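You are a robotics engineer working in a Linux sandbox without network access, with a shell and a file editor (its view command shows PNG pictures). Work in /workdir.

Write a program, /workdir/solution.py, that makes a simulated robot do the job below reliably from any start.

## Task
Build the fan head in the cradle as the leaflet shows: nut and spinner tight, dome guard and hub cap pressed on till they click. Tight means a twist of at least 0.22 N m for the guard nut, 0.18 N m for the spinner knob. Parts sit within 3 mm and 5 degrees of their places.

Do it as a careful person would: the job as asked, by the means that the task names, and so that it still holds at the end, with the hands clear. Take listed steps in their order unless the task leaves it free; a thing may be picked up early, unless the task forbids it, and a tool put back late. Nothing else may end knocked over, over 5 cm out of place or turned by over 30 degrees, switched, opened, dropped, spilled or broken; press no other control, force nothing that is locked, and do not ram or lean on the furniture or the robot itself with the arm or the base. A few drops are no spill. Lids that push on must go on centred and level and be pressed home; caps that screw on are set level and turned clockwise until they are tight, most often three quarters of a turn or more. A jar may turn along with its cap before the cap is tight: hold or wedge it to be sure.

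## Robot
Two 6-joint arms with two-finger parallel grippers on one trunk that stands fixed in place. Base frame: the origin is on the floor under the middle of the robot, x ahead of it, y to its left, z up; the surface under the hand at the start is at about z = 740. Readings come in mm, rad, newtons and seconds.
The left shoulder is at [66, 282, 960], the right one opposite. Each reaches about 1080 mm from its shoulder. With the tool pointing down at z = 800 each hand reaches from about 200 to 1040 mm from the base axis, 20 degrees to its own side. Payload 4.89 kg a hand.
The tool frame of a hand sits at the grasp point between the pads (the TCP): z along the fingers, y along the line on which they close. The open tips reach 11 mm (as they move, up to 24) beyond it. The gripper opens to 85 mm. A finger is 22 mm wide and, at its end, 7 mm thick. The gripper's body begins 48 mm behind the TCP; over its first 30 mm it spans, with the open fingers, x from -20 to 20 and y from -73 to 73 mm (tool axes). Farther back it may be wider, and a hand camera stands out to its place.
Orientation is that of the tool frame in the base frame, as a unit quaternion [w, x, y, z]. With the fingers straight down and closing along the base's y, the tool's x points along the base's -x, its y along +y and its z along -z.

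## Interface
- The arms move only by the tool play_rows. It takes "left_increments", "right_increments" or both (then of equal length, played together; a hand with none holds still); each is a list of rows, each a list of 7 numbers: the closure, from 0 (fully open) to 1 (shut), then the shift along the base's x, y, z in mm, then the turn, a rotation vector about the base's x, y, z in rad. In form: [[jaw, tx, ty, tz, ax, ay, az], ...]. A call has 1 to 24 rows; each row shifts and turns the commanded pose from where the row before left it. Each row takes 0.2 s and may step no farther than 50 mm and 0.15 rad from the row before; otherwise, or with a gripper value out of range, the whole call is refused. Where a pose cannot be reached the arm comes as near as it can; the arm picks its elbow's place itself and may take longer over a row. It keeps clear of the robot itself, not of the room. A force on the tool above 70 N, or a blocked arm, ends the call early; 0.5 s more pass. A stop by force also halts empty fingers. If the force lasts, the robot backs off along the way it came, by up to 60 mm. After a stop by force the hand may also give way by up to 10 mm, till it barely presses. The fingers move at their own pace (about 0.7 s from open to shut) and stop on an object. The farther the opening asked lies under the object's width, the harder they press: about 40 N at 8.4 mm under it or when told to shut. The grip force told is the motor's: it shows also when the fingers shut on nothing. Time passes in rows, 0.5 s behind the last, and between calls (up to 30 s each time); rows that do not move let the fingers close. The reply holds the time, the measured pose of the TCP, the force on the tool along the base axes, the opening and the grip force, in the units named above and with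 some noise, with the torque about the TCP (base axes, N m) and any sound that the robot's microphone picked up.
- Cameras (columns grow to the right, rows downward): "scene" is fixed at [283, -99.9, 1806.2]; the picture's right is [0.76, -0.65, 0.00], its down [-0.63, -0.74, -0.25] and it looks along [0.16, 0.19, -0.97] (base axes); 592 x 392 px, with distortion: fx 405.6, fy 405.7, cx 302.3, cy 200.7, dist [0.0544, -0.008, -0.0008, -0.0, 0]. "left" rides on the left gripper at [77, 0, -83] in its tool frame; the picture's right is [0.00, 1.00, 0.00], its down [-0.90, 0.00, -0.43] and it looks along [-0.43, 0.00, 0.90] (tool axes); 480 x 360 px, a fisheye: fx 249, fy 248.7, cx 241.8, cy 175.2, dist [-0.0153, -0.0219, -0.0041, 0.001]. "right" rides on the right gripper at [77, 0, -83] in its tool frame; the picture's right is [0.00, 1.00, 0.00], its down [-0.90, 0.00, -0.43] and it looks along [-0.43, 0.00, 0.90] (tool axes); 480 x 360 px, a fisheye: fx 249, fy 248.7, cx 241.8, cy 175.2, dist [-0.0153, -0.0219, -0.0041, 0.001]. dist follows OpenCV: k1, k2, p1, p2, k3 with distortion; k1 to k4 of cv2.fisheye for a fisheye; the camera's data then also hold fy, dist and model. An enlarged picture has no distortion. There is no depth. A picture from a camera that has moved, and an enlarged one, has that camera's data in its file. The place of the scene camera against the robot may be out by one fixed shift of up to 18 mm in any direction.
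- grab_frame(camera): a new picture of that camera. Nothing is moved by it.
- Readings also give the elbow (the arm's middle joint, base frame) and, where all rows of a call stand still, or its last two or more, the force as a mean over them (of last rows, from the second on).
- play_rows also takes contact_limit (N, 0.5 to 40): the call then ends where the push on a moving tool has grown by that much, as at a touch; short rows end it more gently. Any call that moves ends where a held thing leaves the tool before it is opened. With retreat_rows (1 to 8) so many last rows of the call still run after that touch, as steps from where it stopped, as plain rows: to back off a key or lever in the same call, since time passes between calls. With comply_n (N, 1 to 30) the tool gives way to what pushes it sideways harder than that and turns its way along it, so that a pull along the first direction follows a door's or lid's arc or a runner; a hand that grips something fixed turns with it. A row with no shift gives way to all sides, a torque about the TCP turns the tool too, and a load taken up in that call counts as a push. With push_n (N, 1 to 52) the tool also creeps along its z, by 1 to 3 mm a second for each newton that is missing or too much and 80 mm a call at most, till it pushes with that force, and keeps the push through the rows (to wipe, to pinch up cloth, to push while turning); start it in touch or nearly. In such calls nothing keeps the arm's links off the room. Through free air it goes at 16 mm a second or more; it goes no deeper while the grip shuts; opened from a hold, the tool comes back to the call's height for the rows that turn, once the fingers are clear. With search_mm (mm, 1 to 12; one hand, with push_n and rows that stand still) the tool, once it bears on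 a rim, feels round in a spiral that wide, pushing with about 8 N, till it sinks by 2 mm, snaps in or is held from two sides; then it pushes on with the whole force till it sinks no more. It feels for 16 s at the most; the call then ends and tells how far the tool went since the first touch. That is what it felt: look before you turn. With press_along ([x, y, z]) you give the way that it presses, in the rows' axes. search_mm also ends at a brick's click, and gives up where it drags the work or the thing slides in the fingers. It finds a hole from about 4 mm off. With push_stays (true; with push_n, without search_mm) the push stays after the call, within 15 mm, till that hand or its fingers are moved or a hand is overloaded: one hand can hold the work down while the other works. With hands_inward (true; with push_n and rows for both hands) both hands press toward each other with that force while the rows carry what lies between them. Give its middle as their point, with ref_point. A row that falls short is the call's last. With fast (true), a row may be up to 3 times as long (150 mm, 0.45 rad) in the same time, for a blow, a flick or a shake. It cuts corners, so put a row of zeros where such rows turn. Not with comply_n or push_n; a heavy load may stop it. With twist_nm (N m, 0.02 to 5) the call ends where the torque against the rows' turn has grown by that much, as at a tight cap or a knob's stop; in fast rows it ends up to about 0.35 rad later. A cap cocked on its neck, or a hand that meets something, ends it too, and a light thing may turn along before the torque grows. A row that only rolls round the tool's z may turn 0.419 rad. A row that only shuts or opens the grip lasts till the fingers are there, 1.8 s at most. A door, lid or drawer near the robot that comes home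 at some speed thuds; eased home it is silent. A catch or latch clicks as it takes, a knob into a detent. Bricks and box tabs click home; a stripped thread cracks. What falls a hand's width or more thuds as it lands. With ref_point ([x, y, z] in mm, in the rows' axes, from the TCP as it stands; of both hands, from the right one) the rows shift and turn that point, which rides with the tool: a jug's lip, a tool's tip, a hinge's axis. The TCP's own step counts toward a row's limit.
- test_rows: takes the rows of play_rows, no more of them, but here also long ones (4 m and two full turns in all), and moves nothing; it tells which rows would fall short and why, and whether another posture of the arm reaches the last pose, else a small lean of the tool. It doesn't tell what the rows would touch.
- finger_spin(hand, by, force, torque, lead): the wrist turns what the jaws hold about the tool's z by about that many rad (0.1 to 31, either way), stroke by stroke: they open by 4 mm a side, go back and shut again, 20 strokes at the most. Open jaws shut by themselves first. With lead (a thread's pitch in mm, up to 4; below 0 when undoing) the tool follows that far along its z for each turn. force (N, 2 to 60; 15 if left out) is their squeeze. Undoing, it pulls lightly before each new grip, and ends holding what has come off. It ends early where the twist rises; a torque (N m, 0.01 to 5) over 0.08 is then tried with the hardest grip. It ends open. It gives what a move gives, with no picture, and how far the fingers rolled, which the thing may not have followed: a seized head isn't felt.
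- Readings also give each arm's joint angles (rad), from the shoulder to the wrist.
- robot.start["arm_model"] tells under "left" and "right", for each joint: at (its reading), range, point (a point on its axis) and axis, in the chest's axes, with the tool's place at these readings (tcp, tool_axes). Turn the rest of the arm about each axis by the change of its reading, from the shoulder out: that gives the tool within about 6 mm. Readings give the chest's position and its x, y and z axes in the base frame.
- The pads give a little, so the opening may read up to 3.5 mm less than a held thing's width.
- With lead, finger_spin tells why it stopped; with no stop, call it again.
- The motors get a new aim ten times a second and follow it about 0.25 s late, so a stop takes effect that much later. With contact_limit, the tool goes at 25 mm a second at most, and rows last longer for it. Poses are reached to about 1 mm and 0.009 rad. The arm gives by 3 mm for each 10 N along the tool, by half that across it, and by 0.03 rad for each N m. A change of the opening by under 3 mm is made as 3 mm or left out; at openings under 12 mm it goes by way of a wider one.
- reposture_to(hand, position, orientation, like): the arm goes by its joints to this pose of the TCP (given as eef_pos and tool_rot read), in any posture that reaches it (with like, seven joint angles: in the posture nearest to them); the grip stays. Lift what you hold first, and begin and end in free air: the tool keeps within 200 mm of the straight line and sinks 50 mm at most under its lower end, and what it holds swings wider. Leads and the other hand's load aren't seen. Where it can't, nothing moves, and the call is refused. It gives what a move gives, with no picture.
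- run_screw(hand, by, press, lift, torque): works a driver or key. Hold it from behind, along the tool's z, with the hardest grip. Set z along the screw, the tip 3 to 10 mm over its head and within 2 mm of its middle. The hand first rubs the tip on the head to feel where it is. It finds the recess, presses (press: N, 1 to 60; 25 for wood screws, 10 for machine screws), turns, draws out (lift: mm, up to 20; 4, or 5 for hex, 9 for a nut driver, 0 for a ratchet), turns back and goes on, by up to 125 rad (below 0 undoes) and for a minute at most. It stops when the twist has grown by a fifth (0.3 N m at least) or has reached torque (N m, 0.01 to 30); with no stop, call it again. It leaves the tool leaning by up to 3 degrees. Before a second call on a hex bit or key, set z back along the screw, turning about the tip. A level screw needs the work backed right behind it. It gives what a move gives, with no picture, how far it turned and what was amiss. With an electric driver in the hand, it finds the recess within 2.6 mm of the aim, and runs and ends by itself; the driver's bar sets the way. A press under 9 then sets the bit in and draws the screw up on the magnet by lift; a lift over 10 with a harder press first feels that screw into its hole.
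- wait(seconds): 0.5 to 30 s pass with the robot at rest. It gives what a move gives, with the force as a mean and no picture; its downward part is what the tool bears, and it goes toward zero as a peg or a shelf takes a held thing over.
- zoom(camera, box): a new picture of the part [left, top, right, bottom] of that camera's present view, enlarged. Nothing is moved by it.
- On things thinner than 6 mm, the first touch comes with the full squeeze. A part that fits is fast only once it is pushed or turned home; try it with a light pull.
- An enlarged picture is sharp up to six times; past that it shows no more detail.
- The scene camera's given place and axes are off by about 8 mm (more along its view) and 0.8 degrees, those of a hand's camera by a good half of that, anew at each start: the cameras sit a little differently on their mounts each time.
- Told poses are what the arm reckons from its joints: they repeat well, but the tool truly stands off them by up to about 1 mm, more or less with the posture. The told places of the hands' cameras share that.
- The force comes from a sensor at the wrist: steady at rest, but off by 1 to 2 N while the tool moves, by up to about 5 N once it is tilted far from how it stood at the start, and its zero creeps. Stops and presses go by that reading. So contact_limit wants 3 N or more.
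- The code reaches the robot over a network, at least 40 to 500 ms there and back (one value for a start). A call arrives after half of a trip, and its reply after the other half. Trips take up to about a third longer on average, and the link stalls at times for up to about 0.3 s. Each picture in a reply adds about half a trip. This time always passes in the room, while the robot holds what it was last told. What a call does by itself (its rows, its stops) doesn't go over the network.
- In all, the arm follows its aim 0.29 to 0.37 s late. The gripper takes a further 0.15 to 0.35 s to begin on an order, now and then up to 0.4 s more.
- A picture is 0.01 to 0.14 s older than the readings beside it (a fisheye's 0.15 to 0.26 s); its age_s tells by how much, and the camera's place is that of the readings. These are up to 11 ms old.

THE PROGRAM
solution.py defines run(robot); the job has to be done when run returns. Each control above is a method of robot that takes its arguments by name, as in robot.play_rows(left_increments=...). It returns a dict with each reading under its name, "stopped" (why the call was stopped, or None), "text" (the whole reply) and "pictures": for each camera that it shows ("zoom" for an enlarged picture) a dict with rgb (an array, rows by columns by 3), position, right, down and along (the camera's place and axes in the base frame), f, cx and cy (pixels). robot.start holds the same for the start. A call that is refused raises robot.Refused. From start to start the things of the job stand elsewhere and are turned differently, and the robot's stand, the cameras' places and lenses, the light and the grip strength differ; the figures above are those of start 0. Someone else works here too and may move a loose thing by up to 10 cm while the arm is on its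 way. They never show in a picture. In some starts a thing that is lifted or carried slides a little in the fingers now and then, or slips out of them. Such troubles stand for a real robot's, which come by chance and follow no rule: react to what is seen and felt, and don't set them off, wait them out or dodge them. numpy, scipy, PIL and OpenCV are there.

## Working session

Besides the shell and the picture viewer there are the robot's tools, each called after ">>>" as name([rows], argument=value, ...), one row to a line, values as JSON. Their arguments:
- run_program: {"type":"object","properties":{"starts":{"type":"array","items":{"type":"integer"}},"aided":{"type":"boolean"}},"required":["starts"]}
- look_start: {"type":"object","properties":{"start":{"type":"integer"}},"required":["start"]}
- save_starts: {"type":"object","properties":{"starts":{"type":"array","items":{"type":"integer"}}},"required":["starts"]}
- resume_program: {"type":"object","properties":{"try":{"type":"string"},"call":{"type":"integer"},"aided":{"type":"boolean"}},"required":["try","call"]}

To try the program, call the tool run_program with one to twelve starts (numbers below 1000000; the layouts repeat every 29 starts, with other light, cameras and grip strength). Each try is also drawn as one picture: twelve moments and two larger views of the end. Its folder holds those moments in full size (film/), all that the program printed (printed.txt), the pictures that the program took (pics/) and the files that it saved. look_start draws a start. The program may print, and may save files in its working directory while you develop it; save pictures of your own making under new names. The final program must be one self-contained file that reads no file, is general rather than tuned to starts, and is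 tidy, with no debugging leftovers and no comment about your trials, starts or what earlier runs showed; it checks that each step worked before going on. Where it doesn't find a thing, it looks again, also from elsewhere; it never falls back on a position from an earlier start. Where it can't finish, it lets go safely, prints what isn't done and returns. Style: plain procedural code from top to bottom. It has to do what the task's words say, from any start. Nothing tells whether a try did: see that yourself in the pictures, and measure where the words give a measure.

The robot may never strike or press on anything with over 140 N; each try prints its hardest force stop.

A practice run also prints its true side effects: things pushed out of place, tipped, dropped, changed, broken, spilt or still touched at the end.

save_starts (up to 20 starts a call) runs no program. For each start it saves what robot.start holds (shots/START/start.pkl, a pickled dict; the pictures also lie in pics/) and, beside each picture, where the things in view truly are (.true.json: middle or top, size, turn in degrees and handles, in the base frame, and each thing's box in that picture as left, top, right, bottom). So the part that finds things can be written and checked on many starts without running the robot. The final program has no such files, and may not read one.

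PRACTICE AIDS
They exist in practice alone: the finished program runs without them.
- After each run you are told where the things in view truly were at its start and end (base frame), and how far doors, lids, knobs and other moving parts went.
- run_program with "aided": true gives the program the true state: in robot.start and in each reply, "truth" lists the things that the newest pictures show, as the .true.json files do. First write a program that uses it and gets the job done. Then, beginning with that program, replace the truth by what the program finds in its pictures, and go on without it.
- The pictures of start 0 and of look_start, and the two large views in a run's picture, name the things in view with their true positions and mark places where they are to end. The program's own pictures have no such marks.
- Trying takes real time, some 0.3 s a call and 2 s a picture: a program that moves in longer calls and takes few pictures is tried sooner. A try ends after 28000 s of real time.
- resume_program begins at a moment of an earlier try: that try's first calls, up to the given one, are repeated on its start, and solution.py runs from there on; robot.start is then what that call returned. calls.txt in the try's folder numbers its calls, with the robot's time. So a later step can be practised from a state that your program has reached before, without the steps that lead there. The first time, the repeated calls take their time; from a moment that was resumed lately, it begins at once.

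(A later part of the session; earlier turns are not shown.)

View /workdir/dev/m1.png

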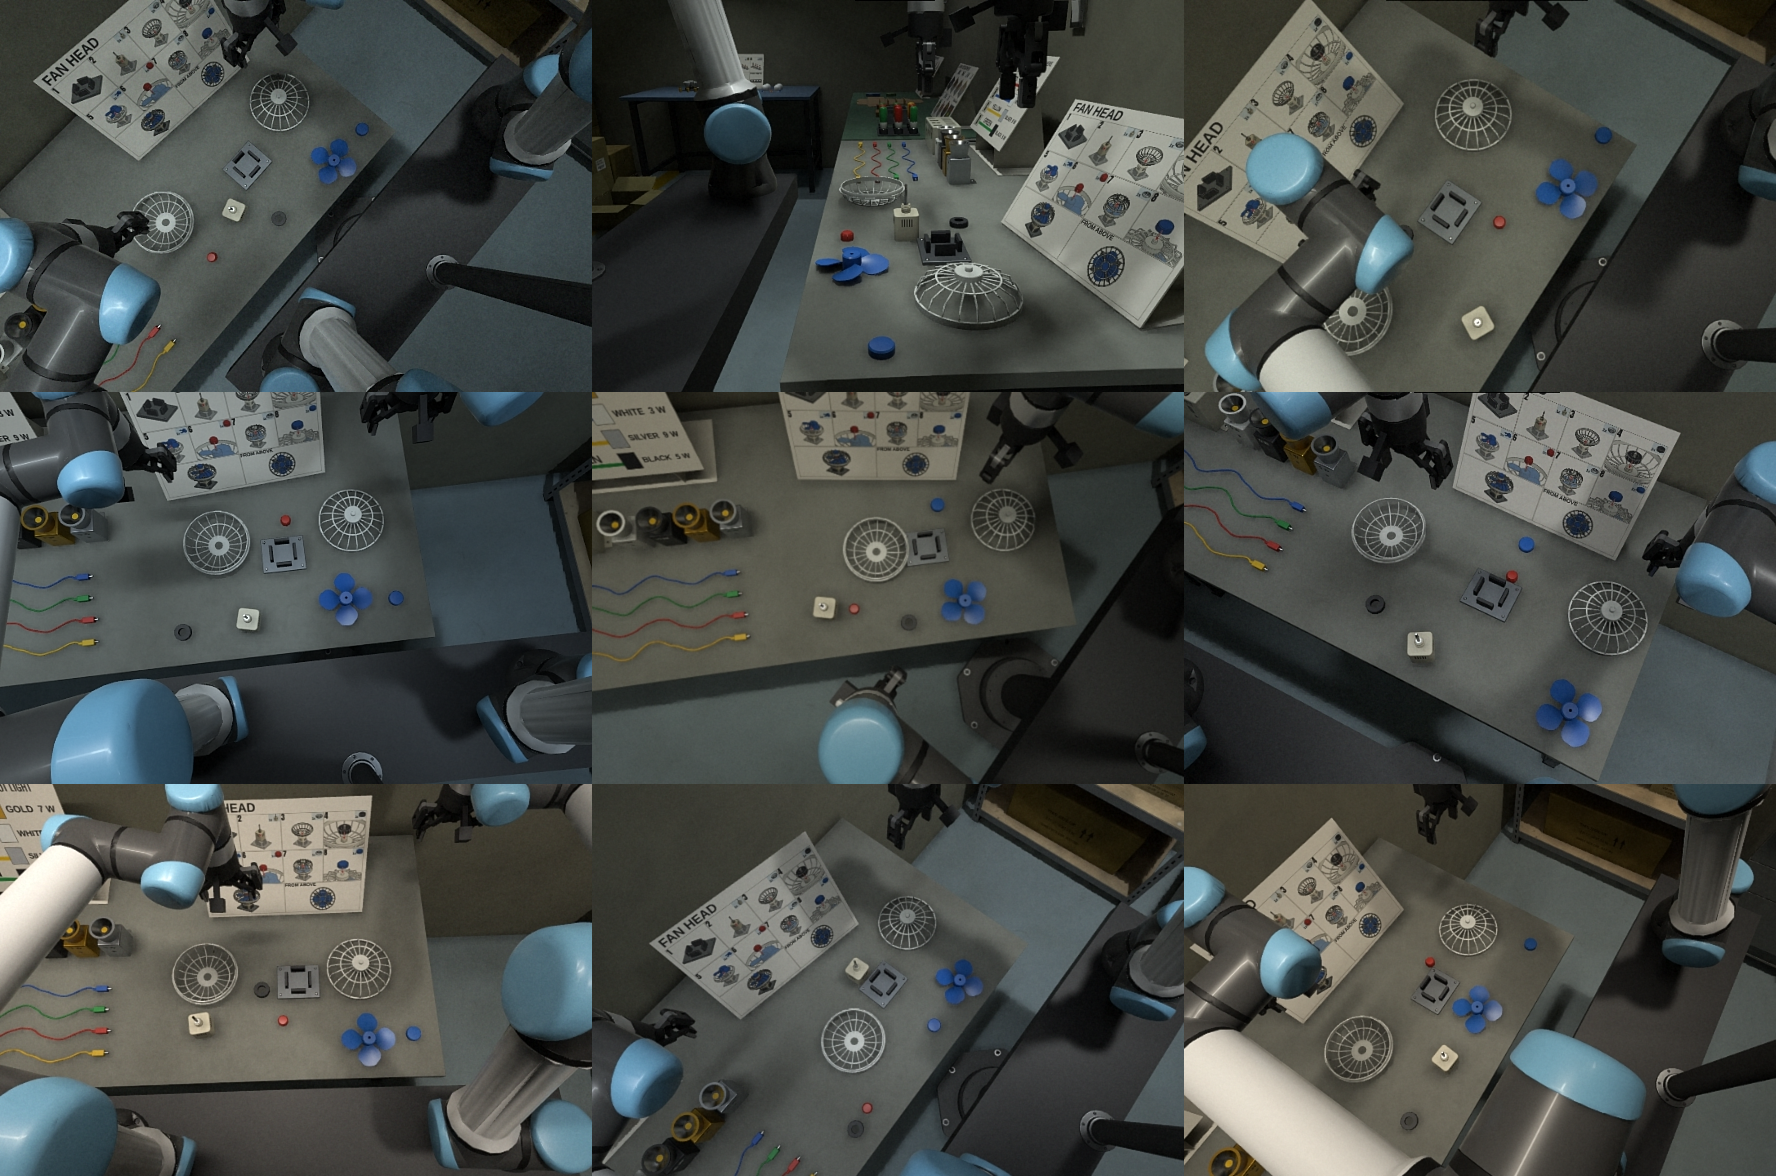

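View /workdir/dev/m2.png

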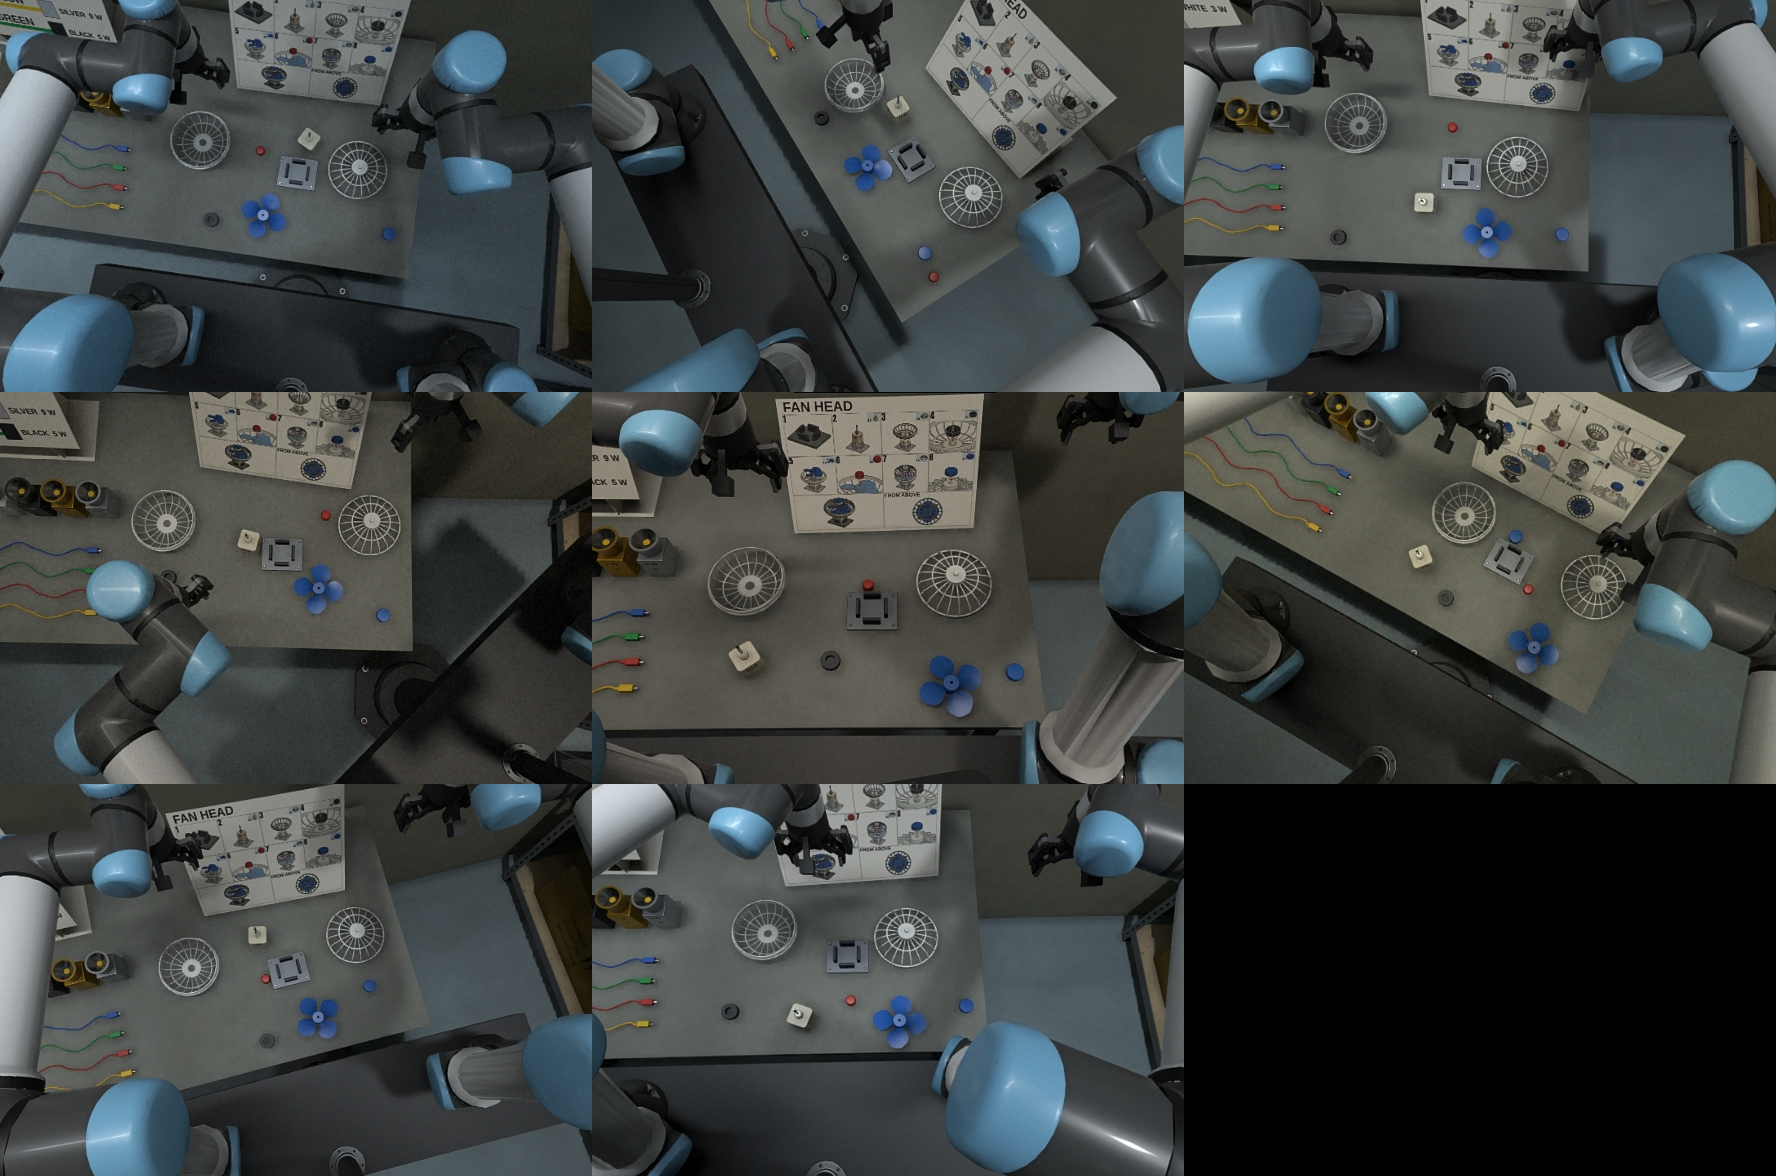

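>>> run_program(starts=[0], aided=true)

```text
start 0: the program ran to its end; ended at 5 s after 9 calls; force stops 0; side effects: none; picture: runs/003_start0/film.png
truly, at the start (base frame, mm): fan motor middle [297.0, 148.0, 797.0], turned 149.0 degrees; bowl guard middle [477.0, 260.0, 759.0], turned -166.0 degrees; fan impeller middle [311.0, -207.0, 754.0], turned -37.0 degrees; guard nut middle [308.0, 288.0, 746.0], turned -143.0 degrees; spinner knob middle [509.0, 89.0, 748.0], turned 122.0 degrees; dome guard middle [551.0, -219.0, 769.0], turned -57.0 degrees; hub cap middle [365.0, 62.0, 746.0], turned 141.0 degrees; leaflet middle [808.0, 19.0, 873.0], turned -91.0 degrees; blue plug middle [485.0, 471.0, 747.0], turned -90.0 degrees; green plug middle [430.0, 471.0, 747.0], turned -90.0 degrees; red plug middle [375.0, 459.0, 747.0], turned -90.0 degrees
truly, at the end (base frame, mm): fan motor middle [297.0, 148.0, 797.0], turned 149.0 degrees; bowl guard middle [477.0, 260.0, 759.0], turned -166.0 degrees; fan impeller middle [311.0, -207.0, 754.0], turned -37.0 degrees; guard nut middle [308.0, 288.0, 746.0], turned -143.0 degrees; spinner knob middle [509.0, 89.0, 748.0], turned 122.0 degrees; dome guard middle [551.0, -219.0, 769.0], turned -57.0 degrees; hub cap middle [365.0, 62.0, 746.0], turned 141.0 degrees; blue plug middle [485.0, 471.0, 747.0], turned -90.0 degrees; green plug middle [430.0, 471.0, 747.0], turned -90.0 degrees; leaflet middle [808.0, 19.0, 873.0], turned -91.0 degrees; red plug middle [375.0, 459.0, 747.0], turned -90.0 degrees; yellow plug middle [320.0, 459.0, 747.0], turned -90.0 degrees
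9, 1806.2]), 'right': array([ 0.7602, -0.6497,  0.    ]), 'down': array([-0.6295, -0.7365, -0.2475]), 'along': array([ 0.1608,  0.1881, -0.9689]), 'f': 750.3, 'cx': 38.0, 'cy': 366.0, 'age_s': 0.092, 'rgb': (393, 592, 3)}
t: 4.0
left_eef_pos: [499.3, 450.1, 1067.2]
left_tool_rot: [-0.001, -0.001, 1.0, 0.0]
left_ft_force: [0.9, 0.5, -0.8]
left_ft_torque: [-0.04, 0.13, 0.0]
left_grip_width: 85.2
left_grasp_force: 0.0
left_joint angles: [-0.377, -0.155, 0.0, 1.906, 1.749, 1.571, -0.375]
left_elbow: [2.1, 388.9, 1380.0]
right_eef_pos: [560.2, 19.3, 1050.0]
right_tool_rot: [0.175, -0.002, 0.985, 0.0]
right_ft_force: [0.6, 0.5, 0.4]
right_ft_torque: [-0.07, 0.07, -0.06]
right_grip_width: 85.2
right_grasp_force: 0.1
right_joint angles: [0.588, 0.29, 0.0, 1.59, 2.176, 1.763, 0.557]
right_elbow: [157.1, -347.0, 1367.0]
right joints allow a turn about the tool's z of: [2.443, -3.491]
chest position: [-0.1, -0.1, 960.0]
chest axes: [[1.0, 0.0001, 0.0], [-0.0001, 1.0, 0.0], [0.0, 0.0, 1.0]]
taken
1.72 times; it has an f, cx and cy of its own
{'position': array([ 459.5,   18.4, 1101.7]), 'right': array([-3.5e-03,  1.0e+00, -1.0e-04]), 'down': array([0.7009, 0.0025, 0.7133]), 'along': array([ 0.7133,  0.0025, -0.7009]), 'f': 428.2, 'cx': 244.2, 'cy': 229.0, 'age_s': 0.225, 'rgb': (480, 480, 3)}
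2.69 times; it has an f, cx and cy of its own
{'position': array([ 459.5,   18.4, 1101.8]), 'right': array([-3.4e-03,  1.0e+00,  1.0e-04]), 'down': array([0.7009, 0.0023, 0.7133]), 'along': array([ 0.7133,  0.0025, -0.7009]), 'f': 669.8, 'cx': 456.7, 'cy': 339.1, 'age_s': 0.251, 'rgb': (480, 480, 3)}
2.72 times; it has an f, cx and cy of its own
{'position': array([ 459.5,   18.5, 1101.8]), 'right': array([-3.4e-03,  1.0e+00,  1.0e-04]), 'down': array([0.701 , 0.0023, 0.7132]), 'along': array([ 0.7132,  0.0026, -0.701 ]), 'f': 677.0, 'cx': 33.1, 'cy': 339.4, 'age_s': 0.244, 'rgb': (480, 480, 3)}
2.61 times; it has an f, cx and cy of its own
{'position': array([ 459.5,   18.5, 1101.8]), 'right': array([-0.0035,  1.    ,  0.    ]), 'down': array([0.701 , 0.0024, 0.7131]), 'along': array([ 0.7131,  0.0026, -0.701 ]), 'f': 650.4, 'cx': 457.0, 'cy': 78.2, 'age_s': 0.236, 'rgb': (480, 480, 3)}
2.64 times; it has an f, cx and cy of its own
{'position': array([ 459.5,   18.5, 1101.8]), 'right': array([-0.0035,  1.    ,  0.    ]), 'down': array([0.7011, 0.0024, 0.7131]), 'along': array([ 0.7131,  0.0025, -0.7011]), 'f': 657.2, 'cx': 33.2, 'cy': 78.0, 'age_s': 0.229, 'rgb': (480, 480, 3)}
```

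```bash
cd /workdir; ls -R runs/003_start0; cat runs/003_start0/printed.txt | head -40; cat runs/003_start0/calls.txt
```

```text
runs/003_start0:
calls.txt
film
film.png
pics
printed.txt
solution.py

runs/003_start0/film:
00_0s.png
01_0s.png
02_0s.png
03_0s.png
04_0s.png
05_0s.png
06_5s.png
07_5s.png
08_5s.png
09_5s.png
10_5s.png
11_5s.png

runs/003_start0/pics:
000_left.json
000_left.png
000_right.json
000_right.png
000_scene.json
000_scene.png
002_zoom.json
002_zoom.png
004_right.json
004_right.png
005_zoom.json
005_zoom.png
006_zoom.json
006_zoom.png
007_zoom.json
007_zoom.png
008_zoom.json
008_zoom.png
009_zoom.json
009_zoom.png
['Refused', 'start']
t: 1.7
left_eef_pos: [499.1, 450.3, 1067.1]
left_tool_rot: [0.0, -0.001, 1.0, -0.002]
left_ft_force: [0.7, -0.4, -0.2]
left_ft_torque: [0.06, 0.1, 0.0]
left_grip_width: 85.2
left_grasp_force: 0.0
left_joint angles: [-0.379, -0.157, 0.0, 1.908, 1.751, 1.567, -0.377]
left_elbow: [1.0, 389.1, 1380.1]
right_eef_pos: [638.9, -206.3, 1037.8]
right_tool_rot: [0.0, 0.0, 1.0, 0.0]
right_ft_force: [-0.3, 0.2, 0.1]
right_ft_torque: [-0.02, -0.04, 0.01]
right_grip_width: 85.2
right_grasp_force: 0.1
right_joint angles: [0.134, 0.286, 0.0, 1.51, 1.798, 1.571, 0.134]
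right_elbow: [177.9, -397.0, 1368.0]
left joints allow a turn about the tool's z of: [2.618, -3.316]
chest position: [-0.2, -0.1, 960.0]
chest axes: [[1.0, 0.0001, 0.0001], [-0.0001, 1.0, 0.0], [-0.0001, 0.0, 1.0]]
dict_keys(['stopped', 'text', 't', 'left_eef_pos', 'left_tool_rot', 'left_ft_force', 'left_ft_torque', 'left_grip_width', 'left_grasp_force', 'left_joint angles', 'left_elbow', 'right_eef_pos', 'right_tool_rot', 'right_ft_force', 'right_ft_torque', 'right_grip_width', 'right_grasp_force', 'right_joint angles', 'right_elbow', "left joints allow a turn about the tool's z of", 'chest position', 'chest axes', 'truth', 'pictures']) dict_keys([])
1.85 times; it has an f, cx and cy of its own
{'position': array([ 283. ,  -99.9, 1806.2]), 'right': array([ 0.7602, -0.6497,  0.    ]), 'down': array([-0.6295, -0.7365, -0.2475]), 'along': array([ 0.1608,  0.1881, -0.9689]), 'f': 750.3, 'cx': 38.0, 'cy': 366.0, 'age_s': 0.092, 'rgb': (393, 592, 3)}
t: 4.0
left_eef_pos: [499.3, 450.1, 1067.2]
left_tool_rot: [-0.001, -0.001, 1.0, 0.0]
left_ft_force: [0.9, 0.5, -0.8]
left_ft_torque: [-0.04, 0.13, 0.0]
left_grip_width: 85.2
left_grasp_force: 0.0
left_joint angles: [-0.377, -0.155, 0.0, 1.906, 1.749, 1.571, -0.375]
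left_elbow: [2.1, 388.9, 1380.0]
right_eef_pos: [560.2, 19.3, 1050.0]
right_tool_rot: [0.175, -0.002, 0.985, 0.0]
right_ft_force: [0.6, 0.5, 0.4]
right_ft_torque: [-0.07, 0.07, -0.06]
right_grip_width: 85.2
right_grasp_force: 0.1
right_joint angles: [0.588, 0.29, 0.0, 1.59, 2.176, 1.763, 0.557]
1 1.7 s play_rows
2 1.8 s zoom
3 4.0 s play_rows
4 4.1 s grab_frame
5 4.2 s zoom
6 4.4 s zoom
7 4.6 s zoom
8 4.7 s zoom
9 4.9 s zoom
```

View /workdir/runs/003_start0/film.png

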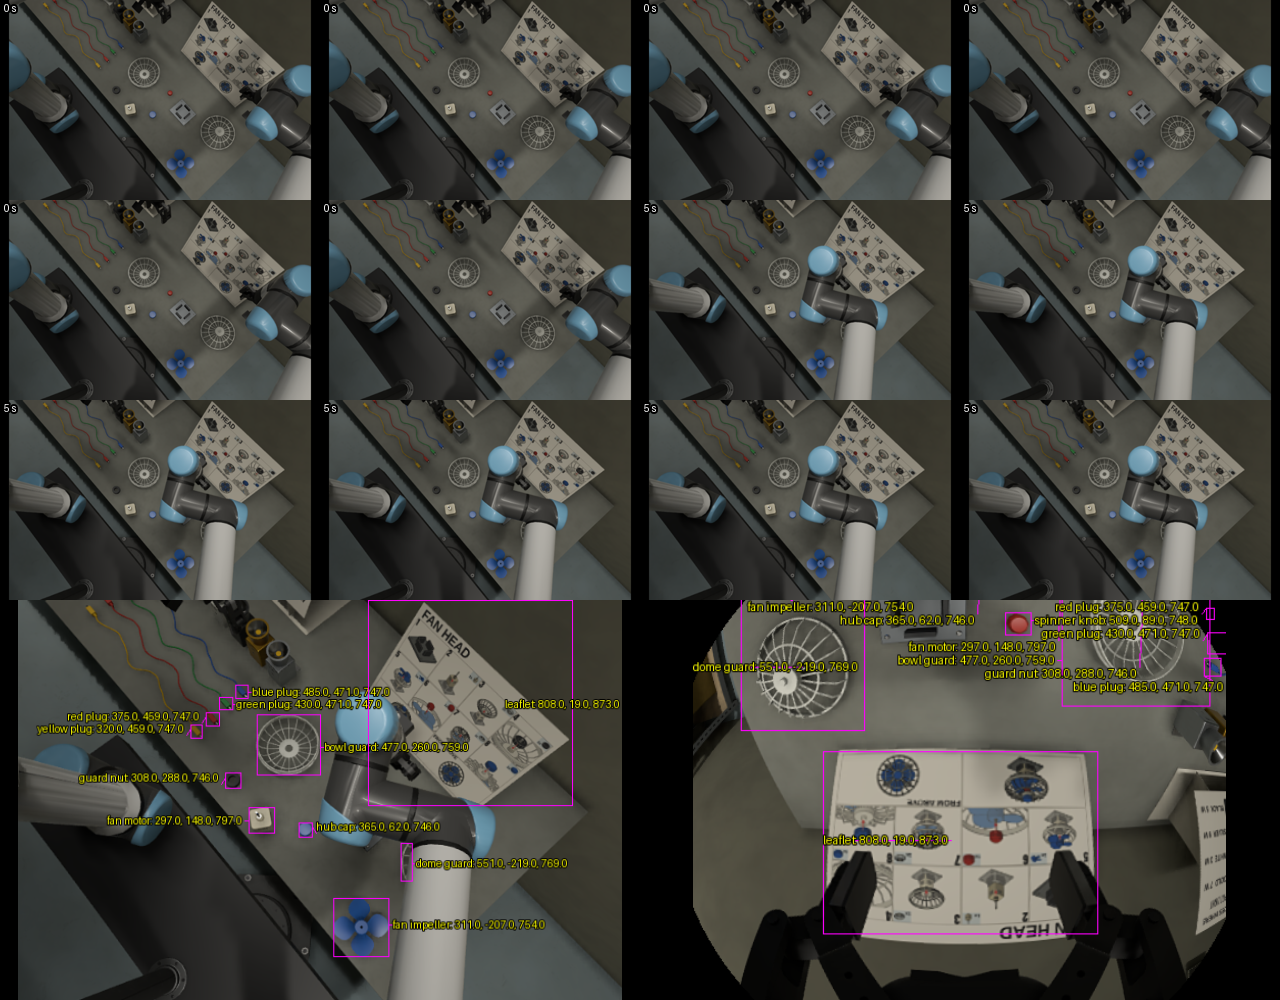

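```bash
cd /workdir; python3 -c "
from PIL import Image
W=Image.new('RGB',(1920,1920))
d='runs/003_start0/pics/'
for n,(x,y) in {'009':(0,0),'008':(1,0),'007':(0,1),'006':(1,1)}.items():
    W.paste(Image.open(d+n+'_zoom.png').rotate(180).resize((960,960),Image.LANCZOS),(960*x,960*y))
W.save('dev/m1.png')
"
```

```text
(no output)
```

View /workdir/dev/m1.png

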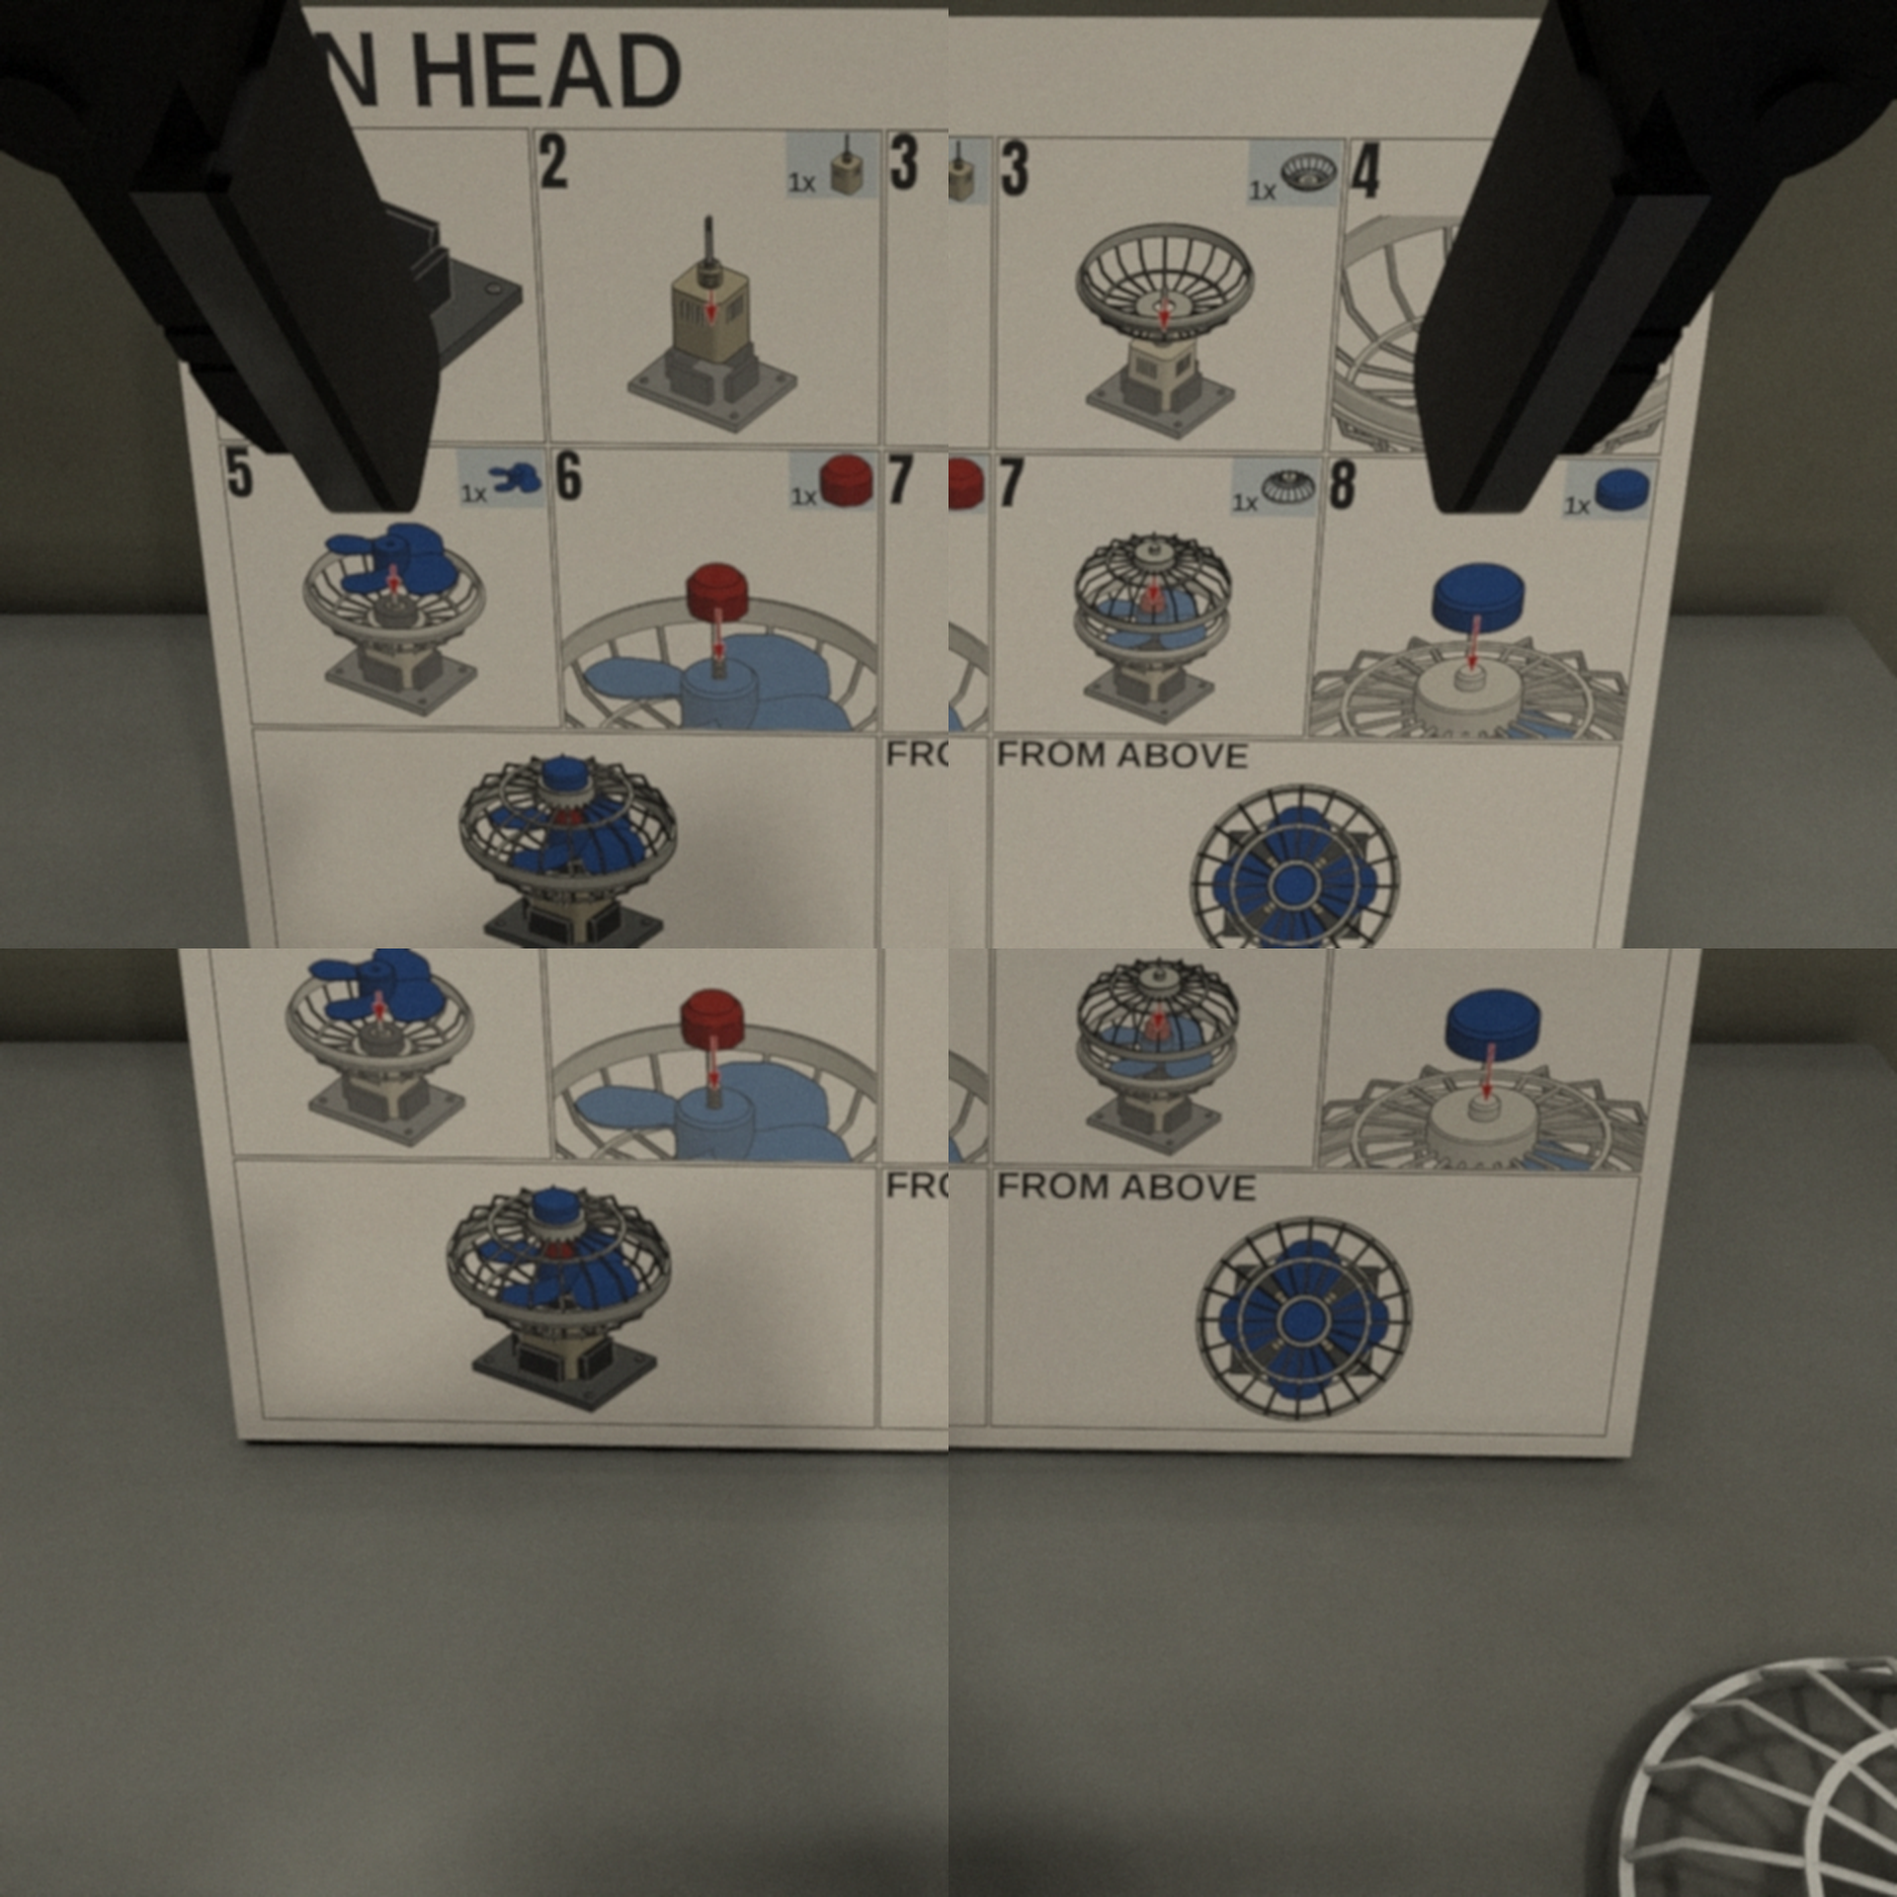

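```bash
cd /workdir; cat > dev/lib0.py <<'E'
import numpy as np, pickle, json
from scipy.spatial.transform import Rotation as Rot
from PIL import Image
import cv2
DOWN=np.diag([-1.,1,-1])
S={}
def Rz(a): return Rot.from_rotvec([0,0,a]).as_matrix()
def Ry(a): return Rot.from_rotvec([0,a,0]).as_matrix()
def Rx(a): return Rot.from_rotvec([a,0,0]).as_matrix()
def pose(h,r=None):
    r=r or S['r']
    q=r[h+'_tool_rot']
    return np.array(r[h+'_eef_pos'],float), Rot.from_quat([q[1],q[2],q[3],q[0]]).as_matrix()
def call(name,**k):
    r=getattr(S['robot'],name)(**k)
    if 'left_eef_pos' in r: S['r']=r
    return r
def brief(h,tag='',r=None):
    r=r or S['r']
    p,R=pose(h,r)
    yaw=np.degrees(np.arctan2(-R[1,0],-R[0,0]))
    known=('t:','left_','right_','chest','left joints','right joints')
    extra=[l for l in r['text'].split('\n') if not l.startswith(known)]
    print(f"{tag} t={r['t']} p={p} yaw={yaw:.1f} z={np.round(R[:,2],3)} F={r[h+'_ft_force']} T={r[h+'_ft_torque']} w={r[h+'_grip_width']} g={r[h+'_grasp_force']} stop={r['stopped']} {extra}")
def rows(h,rs,**k):
    return call('play_rows',**{h+'_increments':[[float(x) for x in w] for w in rs]},**k)
def go(h,p,R=None,jaw=None,step=45,**k):
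    p0,R0=pose(h)
    if R is None: R=R0
    if jaw is None: jaw=S.get(h+'jaw',0)
    S[h+'jaw']=jaw
    d=np.array(p,float)-p0; rv=Rot.from_matrix(R@R0.T).as_rotvec()
    n=int(max(np.ceil(np.linalg.norm(d)/step),np.ceil(np.linalg.norm(rv)/0.14),1))
    rs=[[jaw,*(d/n),*(rv/n)] for _ in range(n)]
    while rs:
        r=rows(h,rs[:24],**k); rs=rs[24:]
        if r['stopped']: print('STOP',r['stopped']); break
    return r
CAMP=np.array([77.,0,-83]); CAMR=np.array([[0,1,0],[-0.9031,0,-0.4294],[-0.4294,0,0.9031]]).T
def view_pose(target,dist,az,el):
    """tool pose whose camera looks at target; az = heading of the view, el = angle from straight down"""
    R=Rz(az)@Ry(-(el-0.4437))@DOWN
    along=R@CAMR[:,2]
    return np.array(target,float)-dist*along-R@CAMP,R
def shot(h,name,box):
    z=S['robot'].zoom(camera=h,box=[int(b) for b in box])
    P=z['pictures']['zoom']
    P['tool']=pose(h) if h!='scene' else None
    pickle.dump(P,open(name+'.pkl','wb'))
    return P
def cbox(mag,cx=242,cy=175):
    w=240/mag
    return [cx-w,cy-w,cx+w,cy+w]
def truth(r):
    return {t['name']:t for t in (r['truth'] if isinstance(r['truth'],list) else r['truth']['things'])}
E
cat > dev/e1.py <<'E'
def run(robot):
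    S['robot']=robot; S['r']=robot.start
    print(robot.start['truth'])
    T=truth(robot.start)
    go('right',[600,-350,1050],DOWN)
    h='left'
    for n,mag in [('bowl guard',1.6),('guard nut',5),('fan motor',3),('spinner knob',6),('hub cap',5),('cradle',2.5),('dome guard',1.6),('fan impeller',2)]:
        if n=='dome guard':
            go('left',[500,400,1050],DOWN); h='right'
        c=T[n]['centre'] if n in T else [478,-15,755]
        for k,(az,el) in enumerate([(0,0.0),(0,0.8),(-1.2 if h=='left' else 1.2,0.9)]):
            d=270 if k else 250
            p,R=view_pose(c,d,az,el)
            if n in('fan motor','guard nut','fan impeller','hub cap') and k==1:
                p,R=view_pose(c,d,-0.6 if h=='left' else 0.6,el)
            p0,_=pose(h)
            go(h,[p0[0],p0[1],max(p0[2],940)])
            go(h,[p[0],p[1],max(p[2],940)],R)
            go(h,p,R)
            brief(h,n)
            shot(h,n.replace(' ','_')+f'_{k}',cbox(mag))
E
cat dev/lib0.py dev/e1.py > solution.py
```

```text
(no output)
```

>>> run_program(starts=[0], aided=true)

```text
start 0: the program ran to its end; ended at 110 s after 98 calls; force stops 0; side effects: none; picture: runs/004_start0/film.png
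truly, at the start (base frame, mm): fan motor middle [297.0, 148.0, 797.0], turned 149.0 degrees; bowl guard middle [477.0, 260.0, 759.0], turned -166.0 degrees; fan impeller middle [311.0, -207.0, 754.0], turned -37.0 degrees; guard nut middle [308.0, 288.0, 746.0], turned -143.0 degrees; spinner knob middle [509.0, 89.0, 748.0], turned 122.0 degrees; dome guard middle [551.0, -219.0, 769.0], turned -57.0 degrees; hub cap middle [365.0, 62.0, 746.0], turned 141.0 degrees; leaflet middle [808.0, 19.0, 873.0], turned -91.0 degrees; blue plug middle [485.0, 471.0, 747.0], turned -90.0 degrees; green plug middle [430.0, 471.0, 747.0], turned -90.0 degrees; red plug middle [375.0, 459.0, 747.0], turned -90.0 degrees
truly, at the end (base frame, mm): fan motor middle [297.0, 148.0, 797.0], turned 149.0 degrees; bowl guard middle [477.0, 260.0, 759.0], turned -166.0 degrees; fan impeller middle [311.0, -207.0, 754.0], turned -37.0 degrees; guard nut middle [308.0, 288.0, 746.0], turned -143.0 degrees; spinner knob middle [509.0, 89.0, 748.0], turned 122.0 degrees; dome guard middle [551.0, -219.0, 769.0], turned -57.0 degrees; hub cap middle [365.0, 62.0, 746.0], turned 141.0 degrees; blue plug middle [485.0, 471.0, 747.0], turned -90.0 degrees; green plug middle [430.0, 471.0, 747.0], turned -90.0 degrees; red plug middle [375.0, 459.0, 747.0], turned -90.0 degrees; yellow plug middle [320.0, 459.0, 747.0], turned -90.0 degrees
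 1 (row 1: the arm would meet the robot's body; short by 18.0 mm and 0.07 rad)"]
spinner knob t=44.1 p=[543.3  88.8 889.6] yaw=0.1 z=[-0.429  0.004 -0.903] F=[0.7, -0.8, 0.2] T=[0.13, 0.07, -0.09] w=85.2 g=0.1 stop=None []
spinner knob t=48.6 p=[416.5  89.2 885.8] yaw=-0.2 z=[ 0.348  0.004 -0.937] F=[0.7, 0.5, 0.1] T=[-0.08, 0.1, 0.02] w=85.2 g=0.1 stop=None []
spinner knob t=53.6 p=[470.2 186.8 875.7] yaw=-69.1 z=[ 0.161 -0.409 -0.898] F=[-0.6, 0.3, -0.4] T=[-0.11, -0.1, 0.06] w=85.2 g=0.0 stop=None []
hub cap t=59.0 p=[398.8  62.  888. ] yaw=0.1 z=[-0.431  0.004 -0.902] F=[0.7, -0.5, -0.6] T=[0.08, 0.11, -0.06] w=85.2 g=0.1 stop=None []
hub cap t=63.8 p=[288.7 114.4 883.2] yaw=-34.3 z=[ 0.288 -0.196 -0.937] F=[-0.5, 1.2, -0.4] T=[-0.19, -0.08, 0.01] w=85.2 g=0.0 stop=None []
hub cap t=68.1 p=[325.5 160.6 873.2] yaw=-68.6 z=[ 0.155 -0.415 -0.896] F=[-0.3, 0.5, -0.5] T=[-0.13, -0.08, 0.04] w=85.2 g=0.0 stop=None []
cradle t=73.3 p=[512.6 -14.  897.5] yaw=-0.1 z=[-0.429  0.    -0.903] F=[0.7, -0.6, -0.3] T=[0.08, 0.08, -0.07] w=85.2 g=0.1 stop=None []
cradle t=77.5 p=[385.3 -14.7 891.9] yaw=0.0 z=[ 0.347 -0.002 -0.938] F=[-0.1, 0.8, 0.0] T=[-0.11, 0.0, 0.0] w=85.2 g=0.0 stop=None []
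cradle t=82.5 p=[439.   83.6 882.8] yaw=-69.0 z=[ 0.158 -0.409 -0.899] F=[-1.4, 0.3, -0.8] T=[-0.12, -0.22, 0.12] w=85.2 g=0.1 stop=None []
dome guard t=88.8 p=[ 585.3 -219.2  910.8] yaw=0.2 z=[-0.429  0.003 -0.903] F=[-0.4, 0.5, -1.0] T=[-0.06, 0.02, 0.09] w=85.2 g=0.1 stop=None []
dome guard t=92.8 p=[ 458.8 -218.8  906. ] yaw=-0.3 z=[ 0.344 -0.007 -0.939] F=[0.6, 0.4, 1.0] T=[-0.05, 0.09, -0.04] w=85.2 g=0.1 stop=None []
dome guard t=97.5 p=[ 512.9 -317.5  896.6] yaw=69.0 z=[ 0.158  0.407 -0.9  ] F=[0.4, 0.6, -0.2] T=[-0.08, -0.03, 0.01] w=85.2 g=0.0 stop=None []
fan impeller t=102.5 p=[ 345.1 -206.7  896.6] yaw=0.3 z=[-0.433  0.001 -0.901] F=[-0.3, -0.1, -0.9] T=[0.03, 0.03, 0.05] w=85.2 g=0.1 stop=None []
fan impeller t=106.9 p=[ 246.2 -253.9  938.9] yaw=30.7 z=[ 0.225  0.161 -0.961] F=[0.4, 0.5, -0.1] T=[-0.06, 0.0, -0.01] w=85.2 g=0.0 stop=None ["right hand out of reach, approached as far as the arm can: row 1 (row 1: the arm would meet the robot's body; short by 24.0 mm and 0.052 rad)"]
fan impeller t=109.9 p=[ 245.8 -255.5  939.9] yaw=31.7 z=[ 0.227  0.172 -0.959] F=[0.4, 0.3, 0.2] T=[-0.04, 0.02, -0.03] w=85.2 g=0.0 stop=None ["right hand out of reach, approached as far as the arm can: row 1 (row 1: the arm would meet the robot's body; short by 16.0 mm and 0.14 rad)"]
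```

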